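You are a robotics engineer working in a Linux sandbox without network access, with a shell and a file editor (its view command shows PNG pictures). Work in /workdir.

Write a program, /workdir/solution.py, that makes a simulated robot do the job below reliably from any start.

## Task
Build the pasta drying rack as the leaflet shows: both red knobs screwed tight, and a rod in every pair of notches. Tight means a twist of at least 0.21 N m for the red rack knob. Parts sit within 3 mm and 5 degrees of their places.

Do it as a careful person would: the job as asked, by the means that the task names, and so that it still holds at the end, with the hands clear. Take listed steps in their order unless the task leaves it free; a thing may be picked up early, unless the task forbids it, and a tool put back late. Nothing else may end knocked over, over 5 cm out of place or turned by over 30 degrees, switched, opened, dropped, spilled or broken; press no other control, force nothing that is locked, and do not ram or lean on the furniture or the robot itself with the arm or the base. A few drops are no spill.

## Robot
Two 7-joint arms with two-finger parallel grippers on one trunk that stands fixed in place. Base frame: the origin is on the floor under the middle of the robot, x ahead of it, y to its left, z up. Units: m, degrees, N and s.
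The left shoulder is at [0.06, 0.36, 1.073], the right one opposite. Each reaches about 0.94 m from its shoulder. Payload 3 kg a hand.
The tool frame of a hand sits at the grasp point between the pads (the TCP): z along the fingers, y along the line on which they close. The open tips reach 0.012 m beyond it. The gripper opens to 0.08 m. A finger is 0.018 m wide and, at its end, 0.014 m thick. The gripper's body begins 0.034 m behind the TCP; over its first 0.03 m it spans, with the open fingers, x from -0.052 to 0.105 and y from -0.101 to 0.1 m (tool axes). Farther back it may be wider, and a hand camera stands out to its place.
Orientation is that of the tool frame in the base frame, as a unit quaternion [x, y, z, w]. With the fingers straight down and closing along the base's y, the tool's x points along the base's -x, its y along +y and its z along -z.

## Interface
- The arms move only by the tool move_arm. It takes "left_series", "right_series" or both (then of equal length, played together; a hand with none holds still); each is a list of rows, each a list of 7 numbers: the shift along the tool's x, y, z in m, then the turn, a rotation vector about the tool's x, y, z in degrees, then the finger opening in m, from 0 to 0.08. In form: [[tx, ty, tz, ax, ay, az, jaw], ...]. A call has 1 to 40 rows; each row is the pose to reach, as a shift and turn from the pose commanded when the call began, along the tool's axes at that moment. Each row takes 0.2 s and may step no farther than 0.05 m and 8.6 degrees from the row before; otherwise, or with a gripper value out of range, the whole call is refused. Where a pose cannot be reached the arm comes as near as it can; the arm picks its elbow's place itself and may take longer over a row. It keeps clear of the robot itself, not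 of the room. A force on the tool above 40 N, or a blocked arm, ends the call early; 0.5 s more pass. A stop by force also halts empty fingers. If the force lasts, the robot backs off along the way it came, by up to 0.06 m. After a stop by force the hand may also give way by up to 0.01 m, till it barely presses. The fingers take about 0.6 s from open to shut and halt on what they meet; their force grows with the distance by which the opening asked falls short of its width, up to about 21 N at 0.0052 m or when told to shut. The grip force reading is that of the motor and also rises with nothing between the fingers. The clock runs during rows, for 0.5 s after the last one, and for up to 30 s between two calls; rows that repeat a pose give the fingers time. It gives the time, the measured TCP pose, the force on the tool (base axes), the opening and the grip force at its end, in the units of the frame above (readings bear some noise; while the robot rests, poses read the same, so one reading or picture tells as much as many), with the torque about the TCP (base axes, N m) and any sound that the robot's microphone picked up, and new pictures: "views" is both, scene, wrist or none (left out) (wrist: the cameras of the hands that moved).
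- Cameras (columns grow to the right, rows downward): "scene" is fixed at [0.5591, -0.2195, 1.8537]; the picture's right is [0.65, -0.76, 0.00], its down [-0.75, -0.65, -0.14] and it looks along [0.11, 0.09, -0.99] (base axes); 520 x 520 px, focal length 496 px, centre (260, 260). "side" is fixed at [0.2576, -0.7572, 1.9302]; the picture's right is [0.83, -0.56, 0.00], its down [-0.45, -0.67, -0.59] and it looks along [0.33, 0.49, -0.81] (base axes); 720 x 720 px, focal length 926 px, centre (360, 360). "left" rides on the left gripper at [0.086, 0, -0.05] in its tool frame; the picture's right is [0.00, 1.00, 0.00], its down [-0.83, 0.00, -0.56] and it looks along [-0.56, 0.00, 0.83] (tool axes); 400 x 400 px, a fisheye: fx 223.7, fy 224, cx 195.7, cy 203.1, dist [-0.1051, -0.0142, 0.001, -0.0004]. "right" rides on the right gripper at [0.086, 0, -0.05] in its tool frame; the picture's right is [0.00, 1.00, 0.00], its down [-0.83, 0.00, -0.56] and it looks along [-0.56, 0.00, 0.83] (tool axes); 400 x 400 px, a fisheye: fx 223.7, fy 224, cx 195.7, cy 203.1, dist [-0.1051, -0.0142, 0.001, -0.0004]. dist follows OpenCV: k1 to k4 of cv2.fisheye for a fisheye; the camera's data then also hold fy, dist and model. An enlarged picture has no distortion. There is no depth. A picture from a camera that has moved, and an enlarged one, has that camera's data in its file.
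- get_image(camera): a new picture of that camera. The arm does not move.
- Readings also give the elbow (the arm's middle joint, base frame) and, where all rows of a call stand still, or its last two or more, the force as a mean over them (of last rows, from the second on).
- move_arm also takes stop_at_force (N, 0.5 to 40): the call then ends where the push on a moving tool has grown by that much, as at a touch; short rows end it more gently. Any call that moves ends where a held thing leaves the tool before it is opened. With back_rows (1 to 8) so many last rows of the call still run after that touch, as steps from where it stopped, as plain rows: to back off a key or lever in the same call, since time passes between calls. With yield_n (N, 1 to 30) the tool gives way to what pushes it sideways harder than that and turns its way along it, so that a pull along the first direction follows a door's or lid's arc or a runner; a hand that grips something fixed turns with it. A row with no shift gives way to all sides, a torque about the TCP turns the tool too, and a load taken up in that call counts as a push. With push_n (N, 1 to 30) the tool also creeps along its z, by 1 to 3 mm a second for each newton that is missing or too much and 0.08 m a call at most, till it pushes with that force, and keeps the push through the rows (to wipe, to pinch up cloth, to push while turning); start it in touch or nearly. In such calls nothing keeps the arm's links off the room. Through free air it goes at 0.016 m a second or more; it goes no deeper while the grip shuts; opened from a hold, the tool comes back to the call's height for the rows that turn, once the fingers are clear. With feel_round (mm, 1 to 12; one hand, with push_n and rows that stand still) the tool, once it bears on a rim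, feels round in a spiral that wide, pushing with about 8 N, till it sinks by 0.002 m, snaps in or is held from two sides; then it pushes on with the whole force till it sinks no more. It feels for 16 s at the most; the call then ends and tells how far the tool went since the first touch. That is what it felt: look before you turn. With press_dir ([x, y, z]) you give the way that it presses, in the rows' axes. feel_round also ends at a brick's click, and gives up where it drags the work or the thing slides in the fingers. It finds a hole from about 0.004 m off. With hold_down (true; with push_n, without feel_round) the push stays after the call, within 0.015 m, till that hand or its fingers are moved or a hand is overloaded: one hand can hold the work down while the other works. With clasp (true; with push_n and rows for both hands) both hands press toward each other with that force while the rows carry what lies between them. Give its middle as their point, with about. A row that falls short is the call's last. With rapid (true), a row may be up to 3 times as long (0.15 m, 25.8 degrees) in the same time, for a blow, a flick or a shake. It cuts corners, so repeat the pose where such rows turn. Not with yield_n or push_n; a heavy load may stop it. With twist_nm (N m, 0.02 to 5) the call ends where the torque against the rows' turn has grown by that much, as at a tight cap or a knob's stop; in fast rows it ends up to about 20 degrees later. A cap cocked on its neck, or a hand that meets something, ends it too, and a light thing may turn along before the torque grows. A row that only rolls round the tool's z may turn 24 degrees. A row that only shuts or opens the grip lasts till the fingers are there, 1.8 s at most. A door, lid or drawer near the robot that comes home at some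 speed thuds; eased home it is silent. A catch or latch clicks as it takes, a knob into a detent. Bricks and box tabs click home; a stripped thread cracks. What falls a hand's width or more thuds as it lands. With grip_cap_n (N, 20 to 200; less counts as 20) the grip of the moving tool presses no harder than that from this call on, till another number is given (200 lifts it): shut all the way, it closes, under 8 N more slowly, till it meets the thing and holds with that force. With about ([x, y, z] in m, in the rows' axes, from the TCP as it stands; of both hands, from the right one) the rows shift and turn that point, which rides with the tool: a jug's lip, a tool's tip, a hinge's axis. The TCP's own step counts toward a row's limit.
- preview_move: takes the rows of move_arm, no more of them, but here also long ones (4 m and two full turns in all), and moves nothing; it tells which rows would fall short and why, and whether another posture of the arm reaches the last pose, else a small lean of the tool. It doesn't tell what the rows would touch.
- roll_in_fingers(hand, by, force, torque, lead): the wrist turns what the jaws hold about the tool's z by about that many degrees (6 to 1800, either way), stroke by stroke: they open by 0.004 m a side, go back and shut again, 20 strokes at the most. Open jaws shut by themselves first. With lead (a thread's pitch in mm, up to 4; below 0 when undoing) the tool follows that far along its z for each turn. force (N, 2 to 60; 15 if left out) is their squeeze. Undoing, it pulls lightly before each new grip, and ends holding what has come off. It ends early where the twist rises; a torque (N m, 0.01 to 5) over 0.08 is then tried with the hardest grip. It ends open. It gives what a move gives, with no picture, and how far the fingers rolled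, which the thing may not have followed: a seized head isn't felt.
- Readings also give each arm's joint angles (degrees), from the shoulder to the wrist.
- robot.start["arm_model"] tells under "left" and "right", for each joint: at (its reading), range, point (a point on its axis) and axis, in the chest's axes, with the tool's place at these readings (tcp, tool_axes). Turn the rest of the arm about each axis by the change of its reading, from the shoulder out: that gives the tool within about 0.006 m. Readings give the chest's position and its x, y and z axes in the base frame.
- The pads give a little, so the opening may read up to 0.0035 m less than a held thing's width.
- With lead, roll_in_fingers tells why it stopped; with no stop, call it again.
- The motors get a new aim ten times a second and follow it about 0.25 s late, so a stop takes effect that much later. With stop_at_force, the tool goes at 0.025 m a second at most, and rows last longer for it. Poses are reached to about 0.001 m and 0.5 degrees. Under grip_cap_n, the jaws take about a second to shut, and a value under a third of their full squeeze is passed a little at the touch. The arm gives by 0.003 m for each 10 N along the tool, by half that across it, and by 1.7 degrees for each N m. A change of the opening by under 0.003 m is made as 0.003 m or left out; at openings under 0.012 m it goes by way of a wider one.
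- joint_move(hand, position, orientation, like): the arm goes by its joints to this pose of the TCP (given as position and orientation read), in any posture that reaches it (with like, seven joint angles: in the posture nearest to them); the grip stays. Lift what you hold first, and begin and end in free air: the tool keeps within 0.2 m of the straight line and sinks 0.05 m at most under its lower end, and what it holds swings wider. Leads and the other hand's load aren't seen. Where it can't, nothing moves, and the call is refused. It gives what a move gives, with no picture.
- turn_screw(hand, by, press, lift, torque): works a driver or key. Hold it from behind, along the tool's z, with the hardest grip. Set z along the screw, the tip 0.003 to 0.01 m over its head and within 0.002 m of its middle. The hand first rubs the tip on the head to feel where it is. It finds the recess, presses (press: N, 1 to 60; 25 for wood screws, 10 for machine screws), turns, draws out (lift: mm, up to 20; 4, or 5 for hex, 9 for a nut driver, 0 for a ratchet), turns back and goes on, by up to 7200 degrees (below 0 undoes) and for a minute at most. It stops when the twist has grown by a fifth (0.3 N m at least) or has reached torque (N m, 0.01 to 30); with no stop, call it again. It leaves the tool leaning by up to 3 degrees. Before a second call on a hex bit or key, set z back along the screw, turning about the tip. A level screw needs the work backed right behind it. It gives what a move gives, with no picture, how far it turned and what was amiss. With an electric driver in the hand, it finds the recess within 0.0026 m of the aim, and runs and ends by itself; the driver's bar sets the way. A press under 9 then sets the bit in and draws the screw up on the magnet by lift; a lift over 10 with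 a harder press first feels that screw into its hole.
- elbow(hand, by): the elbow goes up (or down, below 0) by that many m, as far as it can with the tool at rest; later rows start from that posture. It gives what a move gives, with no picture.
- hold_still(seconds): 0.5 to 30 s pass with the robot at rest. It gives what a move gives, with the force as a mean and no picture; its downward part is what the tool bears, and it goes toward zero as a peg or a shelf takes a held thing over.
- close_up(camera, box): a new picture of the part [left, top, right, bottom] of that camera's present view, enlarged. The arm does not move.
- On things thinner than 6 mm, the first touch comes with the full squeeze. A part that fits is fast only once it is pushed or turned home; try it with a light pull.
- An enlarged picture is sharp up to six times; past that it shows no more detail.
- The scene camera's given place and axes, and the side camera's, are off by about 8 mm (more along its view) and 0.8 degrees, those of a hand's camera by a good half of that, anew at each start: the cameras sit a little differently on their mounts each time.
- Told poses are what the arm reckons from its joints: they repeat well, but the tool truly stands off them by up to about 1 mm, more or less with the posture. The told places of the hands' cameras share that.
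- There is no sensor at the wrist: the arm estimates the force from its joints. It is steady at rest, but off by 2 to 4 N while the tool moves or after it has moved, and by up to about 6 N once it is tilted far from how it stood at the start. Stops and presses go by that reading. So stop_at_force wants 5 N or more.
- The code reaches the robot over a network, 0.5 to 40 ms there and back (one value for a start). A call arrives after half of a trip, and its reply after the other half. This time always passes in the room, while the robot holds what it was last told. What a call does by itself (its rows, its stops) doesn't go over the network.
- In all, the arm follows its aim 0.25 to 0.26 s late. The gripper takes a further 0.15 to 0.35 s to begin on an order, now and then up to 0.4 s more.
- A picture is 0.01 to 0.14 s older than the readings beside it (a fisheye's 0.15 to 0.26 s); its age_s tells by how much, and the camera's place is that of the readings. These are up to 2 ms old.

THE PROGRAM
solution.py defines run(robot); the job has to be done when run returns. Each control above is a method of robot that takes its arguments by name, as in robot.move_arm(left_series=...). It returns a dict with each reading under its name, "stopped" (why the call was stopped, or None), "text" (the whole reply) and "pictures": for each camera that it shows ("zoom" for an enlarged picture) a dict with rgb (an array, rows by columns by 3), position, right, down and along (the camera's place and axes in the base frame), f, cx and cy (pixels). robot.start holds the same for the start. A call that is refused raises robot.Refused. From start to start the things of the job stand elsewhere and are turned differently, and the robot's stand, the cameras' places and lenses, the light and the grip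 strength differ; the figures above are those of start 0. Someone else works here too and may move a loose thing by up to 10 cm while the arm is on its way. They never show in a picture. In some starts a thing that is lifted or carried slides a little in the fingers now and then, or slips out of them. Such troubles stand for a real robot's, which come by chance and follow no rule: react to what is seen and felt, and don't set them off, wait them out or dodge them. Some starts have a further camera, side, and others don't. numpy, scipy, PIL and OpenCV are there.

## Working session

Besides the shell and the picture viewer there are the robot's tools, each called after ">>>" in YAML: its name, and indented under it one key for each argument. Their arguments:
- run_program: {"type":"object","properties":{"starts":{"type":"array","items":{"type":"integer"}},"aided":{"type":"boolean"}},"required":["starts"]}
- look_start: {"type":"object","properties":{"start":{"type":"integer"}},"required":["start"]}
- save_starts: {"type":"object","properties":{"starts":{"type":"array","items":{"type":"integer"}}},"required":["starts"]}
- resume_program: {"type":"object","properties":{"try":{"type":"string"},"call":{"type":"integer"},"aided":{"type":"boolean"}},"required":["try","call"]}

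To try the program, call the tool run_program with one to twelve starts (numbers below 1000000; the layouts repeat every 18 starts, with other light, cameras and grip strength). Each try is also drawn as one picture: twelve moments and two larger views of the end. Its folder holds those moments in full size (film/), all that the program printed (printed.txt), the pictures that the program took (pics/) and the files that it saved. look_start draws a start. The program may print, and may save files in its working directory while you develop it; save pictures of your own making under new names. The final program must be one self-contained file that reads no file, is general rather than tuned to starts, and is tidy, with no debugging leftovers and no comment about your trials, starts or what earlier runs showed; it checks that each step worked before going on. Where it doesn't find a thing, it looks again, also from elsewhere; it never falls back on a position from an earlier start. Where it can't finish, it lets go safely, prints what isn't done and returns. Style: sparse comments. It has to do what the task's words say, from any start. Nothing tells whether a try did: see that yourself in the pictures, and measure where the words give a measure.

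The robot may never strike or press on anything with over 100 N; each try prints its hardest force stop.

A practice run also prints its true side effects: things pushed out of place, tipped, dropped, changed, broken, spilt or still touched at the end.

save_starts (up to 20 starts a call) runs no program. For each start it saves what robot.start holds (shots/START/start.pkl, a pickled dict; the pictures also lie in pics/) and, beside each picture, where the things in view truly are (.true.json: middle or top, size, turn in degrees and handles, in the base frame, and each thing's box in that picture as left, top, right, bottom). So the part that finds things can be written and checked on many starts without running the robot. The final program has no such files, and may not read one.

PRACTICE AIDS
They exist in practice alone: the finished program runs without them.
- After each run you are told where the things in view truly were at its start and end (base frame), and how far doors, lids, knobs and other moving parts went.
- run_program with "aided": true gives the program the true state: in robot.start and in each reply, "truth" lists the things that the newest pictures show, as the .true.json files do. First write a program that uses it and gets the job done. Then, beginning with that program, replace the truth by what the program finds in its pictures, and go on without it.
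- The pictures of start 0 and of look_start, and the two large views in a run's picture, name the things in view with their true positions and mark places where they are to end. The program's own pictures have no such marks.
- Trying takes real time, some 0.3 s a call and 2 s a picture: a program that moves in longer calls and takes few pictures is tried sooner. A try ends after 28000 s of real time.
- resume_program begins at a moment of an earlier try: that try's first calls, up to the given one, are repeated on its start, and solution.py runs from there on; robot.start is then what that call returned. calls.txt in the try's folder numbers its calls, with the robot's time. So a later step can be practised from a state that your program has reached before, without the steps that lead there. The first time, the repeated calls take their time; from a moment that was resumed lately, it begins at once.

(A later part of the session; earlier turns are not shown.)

```bash
cd /workdir; wc -l src/*; ls runs | tail -8; cat dev/mk.sh; cat dev/sub.py
```

```text
   334 src/a_geo.py
   200 src/b_see.py
   187 src/c_find.py
   202 src/d_arm.py
   404 src/e_plan.py
   312 src/f_look.py
   454 src/g_job.py
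  2093 total
041_start20
041_start21
041_start22
041_start28
042_start24
042_start31
042_start32
042_start35
#!/bin/sh
# mk.sh [python settings] [experiment file] ; mk.sh final
cd /workdir; cat src/[a-z]_*.py > solution.py
if [ "$1" != final ]; then cat dev/tail.py >> solution.py; echo "$1" >> solution.py; [ -n "$2" ] && cat dev/$2.py >> solution.py; fi
python3 -m py_compile solution.py
def sub(p, a, b):
    p = '/workdir/src/' + {'a':'a_geo','b':'b_see','c':'c_find','d':'d_arm','e':'e_plan','f':'f_look','g':'g_job'}[p] + '.py' if len(p) == 1 else p
    s = open(p).read(); assert s.count(a) == 1, (p, a, s.count(a)); open(p, 'w').write(s.replace(a, b))
```

```bash
cd /workdir; cp -r src tmp/src_v7; cat src/f_look.py
```

```text
# ---------------------------------------------------------------- keeping track of the parts

SWEEP_X, SWEEP_Z = 0.73, 1.13
SWEEP_Y = {"right": (-0.55, -0.35, -0.15), "left": (0.02, 0.22, 0.42, 0.62)}
LYING = (0.0035, 0.0035, 0.0007, 0.5, 0.5, 2.5)
LEANING = (0.005, 0.005, 0.008, 4, 4, 3)
SURE = {UPRIGHT: 0.6, RAIL: 0.64, KNOB: 0.8, ROD: 0.72}


def attitudes(shape, yaw):
    """The ways in which a part can lie."""
    if shape is KNOB:
        return [turn(), turn(x=180)] + [turn(z=spin) @ turn(y=90) for spin in range(0, 360, 30)]
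    if shape is RAIL:
        return [turn(z=yaw) @ turn(x=roll) for roll in (0, 90, -90, 180)]
    return [turn(z=yaw + spin) @ turn(y=90) for spin in ((0,) if shape is ROD else (0, 180))]


def clashes(part, others):
    """Whether a part would lie inside one of the others."""
    core = apply(part.pose, part.shape.middle + np.outer(np.linspace(-0.4, 0.4, 25), np.where(
        part.shape.high - part.shape.low > 0.1, part.shape.high - part.shape.low, 0)))
    return any((other.distance(core) < 0).mean() > 0.2 for other in others)


class Lookout(Bench):
    def __init__(self, robot):
        super().__init__(robot)
        self.calibrated, self.phantoms, self.rails = False, [], None

    def sweep(self):
        """Wide views of the whole table from above, as (arm, view); each sweep looks from other points."""
        views = []
        for arm in self.right, self.left:
            arm.opening = 0.08
            for y in SWEEP_Y[arm.side]:
                eye = (SWEEP_X, y, SWEEP_Z) + min(1, self.doubt) * RANDOM.uniform((-0.03, -0.04, 0), (0.03, 0.04, 0.02))
                self.travel(arm, arm.vantage(eye, 0, arm.bearing(eye) - 172 * arm.sign, -34))
                arm.rest()
                views.append((arm, arm.look()))
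        return views

    def find_slab(self, survey, shape, known=None, screens=(), rise=0.0005):
        if known:
            seen, backed = best_fit([known], survey.views, (0.002, 0.002, rise, 0, 0, 1), screens=screens)
            if backed > 0.6:
                return seen
        z, (length, width, _) = survey.table - shape.low[2], shape.high - shape.low
        slides = np.vstack([np.zeros(3), ring(0.022, 0, 4)]) if shape is BOARD else np.zeros((1, 3))
        changes = [flat(*slide, spin) for spin in ((0,) if shape is BASE else (0, 90)) for slide in slides]
        others = [other for other in self.slabs if shape is not BASE and other.shape is not shape]
        groups = [[known]] if known else []
        groups += [[Part(shape, flat(x, y, z, yaw) @ change) for change in changes]
                   for x, y, yaw in survey.bars(shape.colour, z, length, width, 4)
                   if all(other.distance(np.array([[x, y, survey.table]]))[0] > 0.05 for other in others)][:3]
        fits = [best_fit(group, survey.views, (0.006, 0.006, rise, 0, 0, 3), screens=screens, enough=0.8) for group in groups]
        slab, backed = max(fits, key=lambda found: found[1] * (0.5 + survey.likeness(found[0])), default=(None, 0))
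        if backed < 0.35:
            raise Setback(f"the {shape.name} was not found")
        return Part(shape, slab.pose @ turn(z=180)) if known and slab.pose[:3, 0] @ known.pose[:3, 0] < 0 else slab

    def views_round_base(self, arm):
        middle, views = self.base.pose[:3, 3], []
        for yaw, lean in (-180, -36), (-90, 0), (0, 10):
            tool = arm.vantage(middle, 0.36, arm.bearing(middle) + arm.sign * yaw, lean)
            tool[2, 3] = max(tool[2, 3], middle[2] + 0.24)
            self.travel(arm, arm.drawn_in(tool))
            arm.rest()
            views.append(arm.look(self.base.corners, 12))
        return views

    def calibrate(self, arm, views, sweep, rise):
        """Finds how the hand's camera truly sits."""
        mount, pose, worst = solve_mount(self.base, views, [view for one, view in sweep if one is arm], arm.mount, rise)
        if worst > 0.002:
            raise Setback("the views of the base do not agree")
        arm.mount, self.base, self.table = mount, Part(BASE, pose), pose[2, 3] + BASE.low[2]

    def feel_height(self):
        """Touches the base's top, and corrects all heights by what is felt."""
        spots = [apply(self.base.pose, (x, y, 0.012)) for x in (-0.05, 0, 0.05) for y in (-0.03, 0.03)]
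        things = self.things(self.base)
        options = [(self.strain(arm, hand_pose(spot, yaw), 0.012, things), arm, hand_pose(spot, yaw))
                   for arm in self.arms for spot in spots for yaw in range(0, 360, 45)]
        strain, arm, tool = min(options, key=lambda option: option[0])
        if strain == np.inf:
            return
        arm.opening = 0.012
        self.travel(arm, shift(z=0.02) @ tool)
        arm.move(shift(z=0.008) @ tool)
        touched = arm.move(shift(z=-0.008) @ tool, step=0.002, stop_at_force=6)
        error = arm.tool[2, 3] - tool[2, 3]
        arm.move(shift(z=0.04) @ tool)
        if not touched or abs(error) > 0.007:
            raise Setback("the base is not where it was seen")
        self.table += error
        for thing in self.slabs + self.loose:
            thing.put(shift(z=error) @ thing.pose)

    def review(self):
        """Looks over the whole table and finds every part anew."""
        hints, sweep = self.loose, self.sweep()
        views, sights = [view for _, view in sweep], {}
        if not self.calibrated:
            self.base = self.find_slab(Survey(views, table_height(views) - 0.01), BASE, rise=0.012)
            for arm in self.right, self.left:
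                sights[arm] = self.views_round_base(arm)
                self.calibrate(arm, sights[arm], sweep, 0.01)
            for arm, view in sweep:
                view.camera = view.tool @ arm.mount
        survey = Survey(views, self.table)
        self.base = self.find_slab(survey, BASE, self.base, self.rack)
        self.tray = self.find_slab(survey, TRAY, self.tray, hints)
        self.board = self.find_slab(survey, BOARD, self.board, hints)
        self.brink = survey.brink(self.slabs)
        if self.calibrated:
            view, strays = self.inspect_rack()
            survey, hints = Survey([*views, view], self.table), hints + strays
        self.loose = []
        unclear = self.find_parts(survey.without(self.rack), hints, LYING)
        self.ground = survey.without(self.rack).ground(self.things(), self.brink)
        if not self.calibrated:
            self.feel_height()
            for arm in self.arms:
                self.calibrate(arm, sights[arm], sweep, 0)
            self.calibrated = True
        for number in range(4):
            for part in unclear:
                self.examine(part)
            unclear = self.find_parts(survey.without(self.rack + self.loose), hints, LEANING) if number < 3 else []

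    def missing(self, shape):
        return sum(place.shape is shape for place in PLACES) - sum(thing.shape is shape for thing in self.things())

    def ways_to_lie(self, shape, x, y, yaw, floor, *without):
        flats = [resting(shape, attitude, x, y, floor) for attitude in attitudes(shape, yaw)]
        leaning = [self.laid(part, *without) for part in flats]
        return flats + [one for one, part in zip(leaning, flats) if apart(one.pose, part.pose) > 0.002]

    def guesses(self, shape, survey, thorough):
        """Groups of poses in which a part of this shape may be, the likeliest group first."""
        if shape is UPRIGHT:
            for flip, (x, y) in itertools.product((0, 180), BOARD_HOLES):
                yield [Part(shape, self.board.pose @ turn(z=flip) @ shift(x, y, 0.0075))]
            for x, y in BOARD_HOLES:
                yield [Part(shape, self.board.pose @ shift(x, y) @ turn(*lean) @ shift(z=0.0075)) for lean in ring(11, 0, 8)]
            for x, y, _ in survey.posts(4):
                yield [resting(shape, turn(z=yaw), x, y, self.floor(x, y)) for yaw in (0, 30, 60)]
        length, width, height = {UPRIGHT: (0.17, 0.022, 0.025), RAIL: (0.244, 0.026, 0.028),
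                                 KNOB: (0.024, 0.024, 0.025), ROD: (0.233, 0.01, 0.02)}[shape]
        for x, y, yaw in survey.bars(shape.colour, self.table + height, length, width, self.missing(shape) + 5):
            floor = self.floor(x, y) + (0.0085 if shape is ROD and self.floor(x, y) == self.tray.pose[2, 3] else 0)
            group = self.ways_to_lie(shape, x, y, yaw, floor)
            yield (group if thorough else group[:len(attitudes(shape, yaw))])[::3 if shape is KNOB else 1]
        if shape is ROD and thorough and self.filled:
            z = self.base.pose[2, 3] + RAIL_SEAT_Z + RAIL_Z
            for x, y, yaw in survey.bars(shape.colour, z + 0.005, length, width, 8):
                if self.base.distance(np.array([[x, y, self.base.middle[2]]]))[0] < 0.06:
                    yield self.ways_to_lie(shape, x, y, yaw, z - 0.006)

    def find_parts(self, survey, hints, spread):
        """Adds the missing parts that the wide views bear out; gives those that need a closer look."""
        return [part for shape in (UPRIGHT, ROD, RAIL, KNOB) if self.missing(shape)
                for part in self.find(shape, survey, [hint for hint in hints if hint.shape is shape], spread)]

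    def find(self, shape, survey, hints, spread):
        found, thorough = [], spread is LEANING
        for group in itertools.chain([[hint] for hint in hints], self.guesses(shape, survey, thorough)):
            if sum(worth > 0.65 for worth, _ in found) >= self.missing(shape):
                break
            leaning = 5 < group[0].tilt < 45
            part, backed = best_fit(group, survey.views, LEANING if leaning else spread, screens=self.screens(group[0]))
            worth = backed * min(1, 0.3 + survey.likeness(part))
            worth *= 0.7 ** sum(other.shape is shape and clashes(part, [other]) for other in self.phantoms)
            worth *= 0.6 if read_plan(self.brink, part.middle[None])[0] < 0.02 else 1
            rivals = [one for one in found if clashes(part, [one[1]])]
            least = 0.25 if thorough else 0.35 if part.standing else 0.48
            if worth > least and not clashes(part, self.things()) and all(worth > other for other, _ in rivals):
                found = [one for one in found if one not in rivals] + [(worth, part)]
        found = sorted(found, key=lambda one: -one[0])[:self.missing(shape)]
        for _, part in found:
            self.loose.append(part)
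            if shape is UPRIGHT and self.stored(part):
                flipped = apply(inverse(self.board.pose), part.middle)[1] * BOARD_HOLES[0][1] < 0
                self.board.put(self.board.pose @ turn(z=180 * flipped))
        return [part for worth, part in found if worth < 0.55 or thorough or not self.stored(part)]

    def stored(self, part):
        """Whether this is an upright that stands in the board, or a rod that lies straight on the tray."""
        if part.shape is ROD:
            ends = apply(shift(z=-0.016) @ inverse(self.tray.pose) @ part.pose, [(0, 0, -0.1), (0, 0, 0.1)])
            return abs(ends[0, 0] - ends[1, 0]) < 0.006 and (np.abs(np.abs(ends) - (0, 0.1, 0)) < (0.115, 0.012, 0.003)).all()
        return part.shape is UPRIGHT and part.tilt < 4 and self.board.distance(part.corners).min() < -0.004

    def view_of(self, part, distance, leans=(0, -17, -34), arm=None, earlier=()):
        arm = arm or self.arms_for(part)[0]
        arm.opening = 0.08
        self.travel(arm, self.viewpoint(arm, part, distance, leans, earlier))
        arm.rest()
        return arm.look(part.corners, 18)

    def sure(self, shape):
        """The backing that a close view gives to a part that truly is there."""
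        return SURE[shape] - 0.03 * min(self.doubt, 3)

    def identify(self, part, views):
        """The way of lying that close views bear out best, and its backing."""
        shape, screens, seen = part.shape, self.screens(part), part
        if part.standing:
            return best_fit([part], views, (0.0035, 0.0035, 0.001, 1.5, 1.5, 2.5), screens=screens)
        spread, frame = ((0.002, 0.002, 0.0007, 2, 2, 10), None) if shape is KNOB else ((0.004, 0.004, 0.004, 6, 3, 2), level)
        for _ in range(2):
            (x, y, _), yaw = seen.middle, heading(level(seen)[:3, 0])
            guesses = slid(seen) + self.ways_to_lie(shape, x, y, yaw, self.floor(x, y), part)
            seen, backed = best_fit(guesses, views, spread, frame, screens, enough=0.9)
        if shape is KNOB and backed < self.sure(KNOB) and len(views) > 1:
            return best_fit([seen], views, (0.003, 0.003, 0.005, 15, 15, 15), screens=screens)
        return seen, backed

    def examine(self, part):
        """Looks at a loose part from two sides to tell how it lies; forgets it if it is not there."""
        views, knob = [], part.shape is KNOB
        for _ in range(2):
            views.append(self.view_of(part, 0.18 if knob else 0.27, (0, -17) if knob else (-17, 0, -34), earlier=views))
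            if knob and len(views) == 1:
                part.put(shift(*red_middle(views[0], part.middle) - part.middle) @ part.pose)
            seen, backed = self.identify(part, views)
            part.put(seen.pose)
            if backed < 0.42 or knob and backed > 0.9:
                break
        if backed < self.sure(part.shape) or clashes(part, self.things(part)):
            self.forget(part)

    def forget(self, part):
        self.loose.remove(part)
        self.phantoms.append(part)

    def confirm(self, arm, part):
        """A last look, from where the hand stands, at a part that it is about to touch."""
        arm.rest()
        points = apply(part.pose, part.shape.cover)
        ranges = np.linalg.norm(points - arm.tool[:3, 3], axis=1)
        view = arm.look(points[ranges < ranges.min() + (0.05 if part.shape is RAIL else 0.15)], 16)
        seen, backed = best_fit([part], [view], LYING, screens=self.screens(part))
        if backed < self.sure(part.shape) or apart(seen.pose, part.pose) > 0.009:
            self.phantoms.append(part)
            raise Setback(f"the {part.shape.name} is not where it was")
        return seen

    def measure_base(self, arm):
        """Finds the base after a tow, in which it lags behind the hand."""
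        view = self.view_of(self.base, 0.36, (-34, -17), arm)
        guesses = [Part(BASE, self.base.pose @ turn(z=lag)) for lag in (0, 5, -5)]
        seen, backed = best_fit(guesses, [view], (0.01, 0.01, 0, 0, 0, 5), screens=self.rack + self.loose, enough=0.8)
        if backed < 0.55:
            raise Setback("the base is not where it was expected")
        self.base = seen

    def rack_view(self, arm):
        """A view of the whole rack from above; it also tells where the base is."""
        top = Part(BASE, self.base.pose @ shift(z=RAIL_SEAT_Z + 0.03))
        arm.opening = 0.08
        self.travel(arm, self.viewpoint(arm, top, 0.27, (-34,)))
        arm.rest()
        view = arm.look()
        seen, backed = fit(self.base, [view], (0.003, 0.003, 0, 0, 0, 1.5), screens=self.rack)
        if backed < 0.45:
            raise Setback("the base is not where it was")
        self.base = seen
        return view

    def sight(self, place, views, spread=(0.003, 0.003, 0.0005, 0.5, 0.5, 2), least=0.55):
        """The part at a place as the views show it, or None."""
        part = place.on(self.base)
        seen, backed = best_fit([part], views, spread, screens=self.screens(part))
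        return seen if backed > least else None

    def notches(self, place):
        """The pose of a rod that lies in this place's notches, as the rails were last seen."""
        one, other = (apply(rail.pose, (place.offset[1, 3], 0, ROD_Z)) for rail in self.rails)
        return flat(*(one + other) / 2, heading(other - one)) @ turn(y=90)

    def in_notches(self, place, views):
        ideal = Part(ROD, self.notches(place))
        seen, backed = best_fit([ideal], views, (0.002, 0.002, 0.0005, 0.3, 0.3, 1), screens=self.screens(ideal))
        ends = apply(inverse(level(ideal)) @ level(seen), [(-HOLE_X, 0, 0), (HOLE_X, 0, 0)])
        return backed > 0.58 and np.abs(ends[:, 1]).max() < 0.0025 and abs(ends[:, 0].mean()) < 0.003

    def inspect_rack(self):
        """Finds out which places are filled; gives the view from above and the parts that sit only near their places."""
        views = [self.rack_view(self.left)]
        views.append(self.view_of(Part(BASE, self.base.pose @ shift(z=0.1)), 0.36, (0, -17), self.left))
        filled, strays, self.rails = [], [], []
        for place in PLACES:
            shape = place.shape
            if any(other not in filled for other in PLACES[:PLACES.index(place)] if other.shape is not shape
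                   and (shape is ROD or other.offset[0, 3] == place.offset[0, 3])):
                continue
            if shape is ROD and self.in_notches(place, views):
                filled.append(place)
                continue
            least = 0.62 if shape is KNOB else 0.4 if shape is UPRIGHT and place in self.filled else 0.55
            seen = self.sight(place, views, (0.003, 0.003, 0.005, 1.5, 1.5, 2), least)
            error = seen and np.abs(seen.middle - place.on(self.base).middle)
            if seen and shape is not ROD and error[:2].max() < 0.01 and error[2] < (0.016 if shape is KNOB else 0.004):
                filled.append(place)
                self.rails += [seen] * (shape is RAIL)
            elif seen:
                strays.append(seen)
        self.filled, self.rails = filled, None
        return views[0], strays
```

```bash
cd /workdir; cat src/c_find.py
```

```text
# ---------------------------------------------------------------- finding things

CELL = 0.002
GRID = np.stack(np.meshgrid(np.arange(0.48, 1.06, CELL), np.arange(-0.86, 0.86, CELL), indexing="ij"), axis=-1)


def band(values, low, high, soft):
    return np.clip((values - low) / soft + 0.5, 0, 1) * np.clip((high - values) / soft + 0.5, 0, 1)


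def sample(image, spots):
    spots = np.float32(spots).clip(-9, 9999)
    return cv2.remap(image, spots[..., 0], spots[..., 1], cv2.INTER_LINEAR)


def read_plan(plan, points):
    return sample(plan, (points[None, :, 1::-1] - GRID[0, 0, ::-1]) / CELL)[0]


def uncovered(view, screens):
    """Weights for a picture's pixels: none behind screens, most where it looks straight down."""
    rows, columns = np.indices(view.rgb.shape[:2])
    rays = unit(np.dstack([columns - view.centre[0], rows - view.centre[1], np.full(rows.shape, view.f)]))
    weights = np.float32((-rays @ view.camera[2, :3]).clip(0) ** 8)
    for screen in [*view.screens, *screens]:
        for solid in screen.shape.solids:
            hull = cv2.convexHull(np.int32(view.project(apply(screen.pose, solid.points)).clip(-9999, 9999).round()))
            cv2.fillConvexPoly(weights, hull, 0)
            cv2.polylines(weights, [hull], True, 0, 3)
    return weights


def colour_maps(view, table):
    """How well each pixel matches each material, judged against the colour of the table."""
    red, green, blue = np.moveaxis(np.log(cv2.GaussianBlur(np.float32(view.rgb), (0, 0), 0.7) + 6), 2, 0)
    tones = np.dstack([red - green, green - blue, green])
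    spots = view.project(np.dstack([GRID[::3, ::3], np.full(GRID[::3, ::3].shape[:2], table)]))
    usual = sample(tones, spots)[sample(uncovered(view, ()), spots) > 0.05]
    usual = likely = usual[usual[:, 2] > np.percentile(usual[:, 2], 35)]
    likely = likely[likely[:, 1] - likely[:, 0] > np.percentile(likely[:, 1] - likely[:, 0], 60)]
    tone = np.median(likely, axis=0)
    for _ in range(5):
        tone = np.average(usual, axis=0, weights=np.exp(-(((usual - tone) / (0.04, 0.08, 0.4)) ** 2).sum(axis=1)) + 1e-9)
    redness, yellowness, brightness = np.moveaxis(np.float32(tones - tone), 2, 0)
    return {"yellowness": yellowness,
            "table": band(redness, -0.07, 0.11, 0.04) * band(yellowness, -0.13, 0.5, 0.06),
            "stained": band(redness, 0.07, 9, 0.06),
            "wood": band(redness, 0.06, 0.5, 0.06) * band(yellowness, -0.05, 9, 0.1) * band(brightness, -0.45, 9, 0.4),
            "shaded wood": band(redness, 0.06, 0.6, 0.06) * band(brightness, -1.1, 9, 0.5),
            "dark": band(redness, 0.06, 0.3, 0.06) * band(brightness, -9, -0.4, 0.3),
            "brown": band(redness, 0.27, 0.7, 0.14) * band(brightness, -9, -0.4, 0.3),
            "red": band(redness, 0.55, 9, 0.3) * band(yellowness, -9, 0.12, 0.15)}


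class Survey:
    """The table from above, put together from wide pictures."""

    def __init__(self, views, table):
        self.views, self.table = views, table
        self.maps = [colour_maps(view, table) for view in views]
        self.weights = [uncovered(view, ()) for view in views]

    def without(self, parts):
        """The same survey, blind where these parts show."""
        survey = copy.copy(self)
        survey.weights = [uncovered(view, parts) for view in self.views]
        return survey

    def read(self, colour, points):
        """The match with a material at an array of points, and the weight of the views that show them."""
        total = weight = 0
        for view, maps, weights in zip(self.views, self.maps, self.weights):
            spots = view.project(points)
            here = sample(weights, spots)
            total, weight = total + here * sample(maps[colour], spots), weight + here
        return total / (weight + 1e-4), weight

    def plan(self, colour, z):
        match, weight = self.read(colour, np.dstack([GRID, np.full(GRID.shape[:2], z)]))
        return np.float32(np.where(weight > 1e-3, match, 0.3))

    def likeness(self, part):
        """How much of the part shows in its own colour."""
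        points = apply(part.pose, part.shape.middle + (part.shape.cover - part.shape.middle) * 0.6)
        match, weight = self.read("shaded wood" if part.standing else part.shape.colour, points[None])
        return match[weight > 1e-3].mean() if (weight > 1e-3).any() else 0.0

    def bars(self, colour, z, length, width, count):
        """Places (x, y, yaw) where a rectangle of this material stands out most."""
        plan, rim = self.plan(colour, z), np.clip(width / 2, 0.008, 0.014)
        reach = int(np.hypot(length / 2 + rim, width / 2 + rim) / CELL) + 1
        offsets = np.stack(np.mgrid[-reach:reach + 1, -reach:reach + 1], axis=-1) * CELL
        yaws = np.arange(0, 180, 2.5) if length > 0.1 else [0.0]
        best, which = np.full(plan.shape, -1.0), np.zeros(plan.shape)
        for yaw in yaws:
            beyond = (np.abs(offsets @ turn(z=yaw)[:2, :2]) - (length / 2, width / 2)).max(axis=2)
            inside = band(beyond, -0.02, 0, CELL) + 0.3 * band(beyond, -9, -0.02, CELL)
            outside = band(beyond, 0.002, 0.002 + rim, CELL)
            score = cv2.filter2D(plan, -1, np.float32(inside / inside.sum() - 0.7 * outside / outside.sum()))
            which, best = np.where(score > best, yaw, which), np.maximum(score, best)
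        return self.peaks(best, which, length, width, count)

    def posts(self, count):
        """Places where something slim and wooden stands."""
        grid = GRID[::2, ::2]
        total = weight = 0
        for (view, maps, weights), rise in itertools.product(zip(self.views, self.maps, self.weights), (0.05, 0.1, 0.15)):
            points = np.dstack([grid, np.full(grid.shape[:2], self.table + 0.02 + rise)])
            aside = 0.022 * unit(np.cross(points - view.eye, UP))
            middle, left, right = (sample(maps["shaded wood"], view.project(points + k * aside)) for k in (0, -1, 1))
            here = np.float32(sample(weights, view.project(points)) > 0.01)
            total, weight = total + here * (middle - 0.3 * (left + right)), weight + here
        score = cv2.resize(np.float32(total / (weight + 1.5)), GRID.shape[1::-1])
        return self.peaks(cv2.GaussianBlur(score, (0, 0), 2), np.zeros(score.shape), 0.03, 0.03, count)

    @staticmethod
    def peaks(score, yaws, length, width, count):
        found = []
        while len(found) < count and score.max() > 0.12:
            cell = np.unravel_index(score.argmax(), score.shape)
            found.append((*GRID[cell], yaws[cell]))
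            away = np.abs((GRID - GRID[cell]) @ turn(z=yaws[cell])[:2, :2])
            score = np.where((away < (0.6 * length + 0.006, 0.6 * width + 0.006)).all(axis=2), -1, score)
        return found

    def brink(self, slabs):
        """For each cell, how far it lies within the table's edges: long lines beyond which its colour ends for good."""
        tone, weight = self.read("yellowness", np.dstack([GRID, np.full(GRID.shape[:2], self.table)]))
        tone = np.pad(np.float32(np.where(weight > 3e-3, tone, np.nan))[1:-1, 1:-1], 1, constant_values=np.nan)
        corners = np.vstack([slab.corners for slab in slabs])[:, :2]
        middle, inside = corners.mean(axis=0), np.ones(tone.shape)
        for side, span, nearest in (180, 0.5, -0.05), (90, 0.18, 0.0), (-90, 0.18, 0.0):
            lines = []
            for yaw in side + np.arange(-10, 10, 0.25):
                outward, along = turn(z=yaw)[:2, :2].T
                offsets = ((corners - middle) @ outward).max() + np.arange(nearest, 0.6, CELL)
                spots = middle + offsets[:, None, None] * outward + np.linspace(-span, span, 100)[:, None] * along
                tones = sample(tone, ((spots - GRID[0, 0]) / CELL).clip(0, np.array(tone.shape) - 1)[..., ::-1])
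                within, beyond, farther = tones[:-24], tones[4:-20], tones[24:]
                clarity = (np.nan_to_num(within - beyond).clip(-0.3, 0.3)
                           - 2 * np.nan_to_num(farther - beyond - 0.05).clip(0, 0.3)).mean(axis=1)
                lines.append((clarity.max(), offsets[clarity.argmax() + 2], *outward))
            clarity, offset, *outward = max(lines)
            if clarity > 0.06:
                inside = np.minimum(inside, offset - (GRID - middle) @ outward)
        return np.float32(inside)

    def ground(self, parts, brink):
        """For each cell, how far it lies within the part of the table that is bare but for these parts."""
        bare = np.uint8(self.plan("table", self.table) > 0.5)
        for part in parts:
            cells = np.vstack([(part.corners[:, :2] - GRID[0, 0])[:, ::-1] / CELL + way for way in ring(7, 0, 8)[:, :2]])
            cv2.fillConvexPoly(bare, cv2.convexHull(np.int32(cells)), 1)
        bare = cv2.morphologyEx(cv2.medianBlur(bare, 5), cv2.MORPH_CLOSE, np.ones((21, 21)), borderValue=0)
        return np.minimum(cv2.distanceTransform(np.pad(bare, 1), cv2.DIST_L2, 5)[1:-1, 1:-1] * CELL, brink)


def table_height(views):
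    """The height at which neighbouring wide views agree best."""
    textures = []
    for view in views:
        grey = np.log(np.float32(view.rgb).mean(axis=2) + 12)
        detail = cv2.GaussianBlur(grey, (0, 0), 2) - cv2.GaussianBlur(grey, (0, 0), 8)
        textures.append(detail.clip(-0.04, 0.04) * (uncovered(view, ()) > 0))

    def agreement(z):
        points = np.dstack([GRID[::3, ::3], np.full(GRID[::3, ::3].shape[:2], z)])
        seen = [sample(texture, view.project(points)) for view, texture in zip(views, textures)]
        pairs = [(a[a * b != 0], b[a * b != 0]) for a, b in itertools.pairwise(seen)]
        return sum(a @ b / (np.linalg.norm(a) * np.linalg.norm(b) + 1e-9) for a, b in pairs)

    return max(views[0].eye[2] - np.arange(0.24, 0.56, 0.004), key=agreement)


def red_middle(view, point):
    """Where the red patch nearest to a point lies, at that point's height."""
    red, green, _ = np.moveaxis(np.log(cv2.GaussianBlur(np.float32(view.rgb), (0, 0), 1.5) + 6), 2, 0)
    _, _, sizes, middles = cv2.connectedComponentsWithStats(np.uint8(red - green > 0.85))
    least = (0.012 * view.f / np.linalg.norm(point - view.eye)) ** 2
    middles = middles[1:][sizes[1:, cv2.CC_STAT_AREA] > least]
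    if not len(middles):
        return point
    middle = middles[np.linalg.norm(middles - view.project(point), axis=1).argmin()]
    ray = view.camera[:3, :3] @ np.r_[middle - view.centre, view.f]
    return view.eye + ray * (point[2] - view.eye[2]) / ray[2]
```

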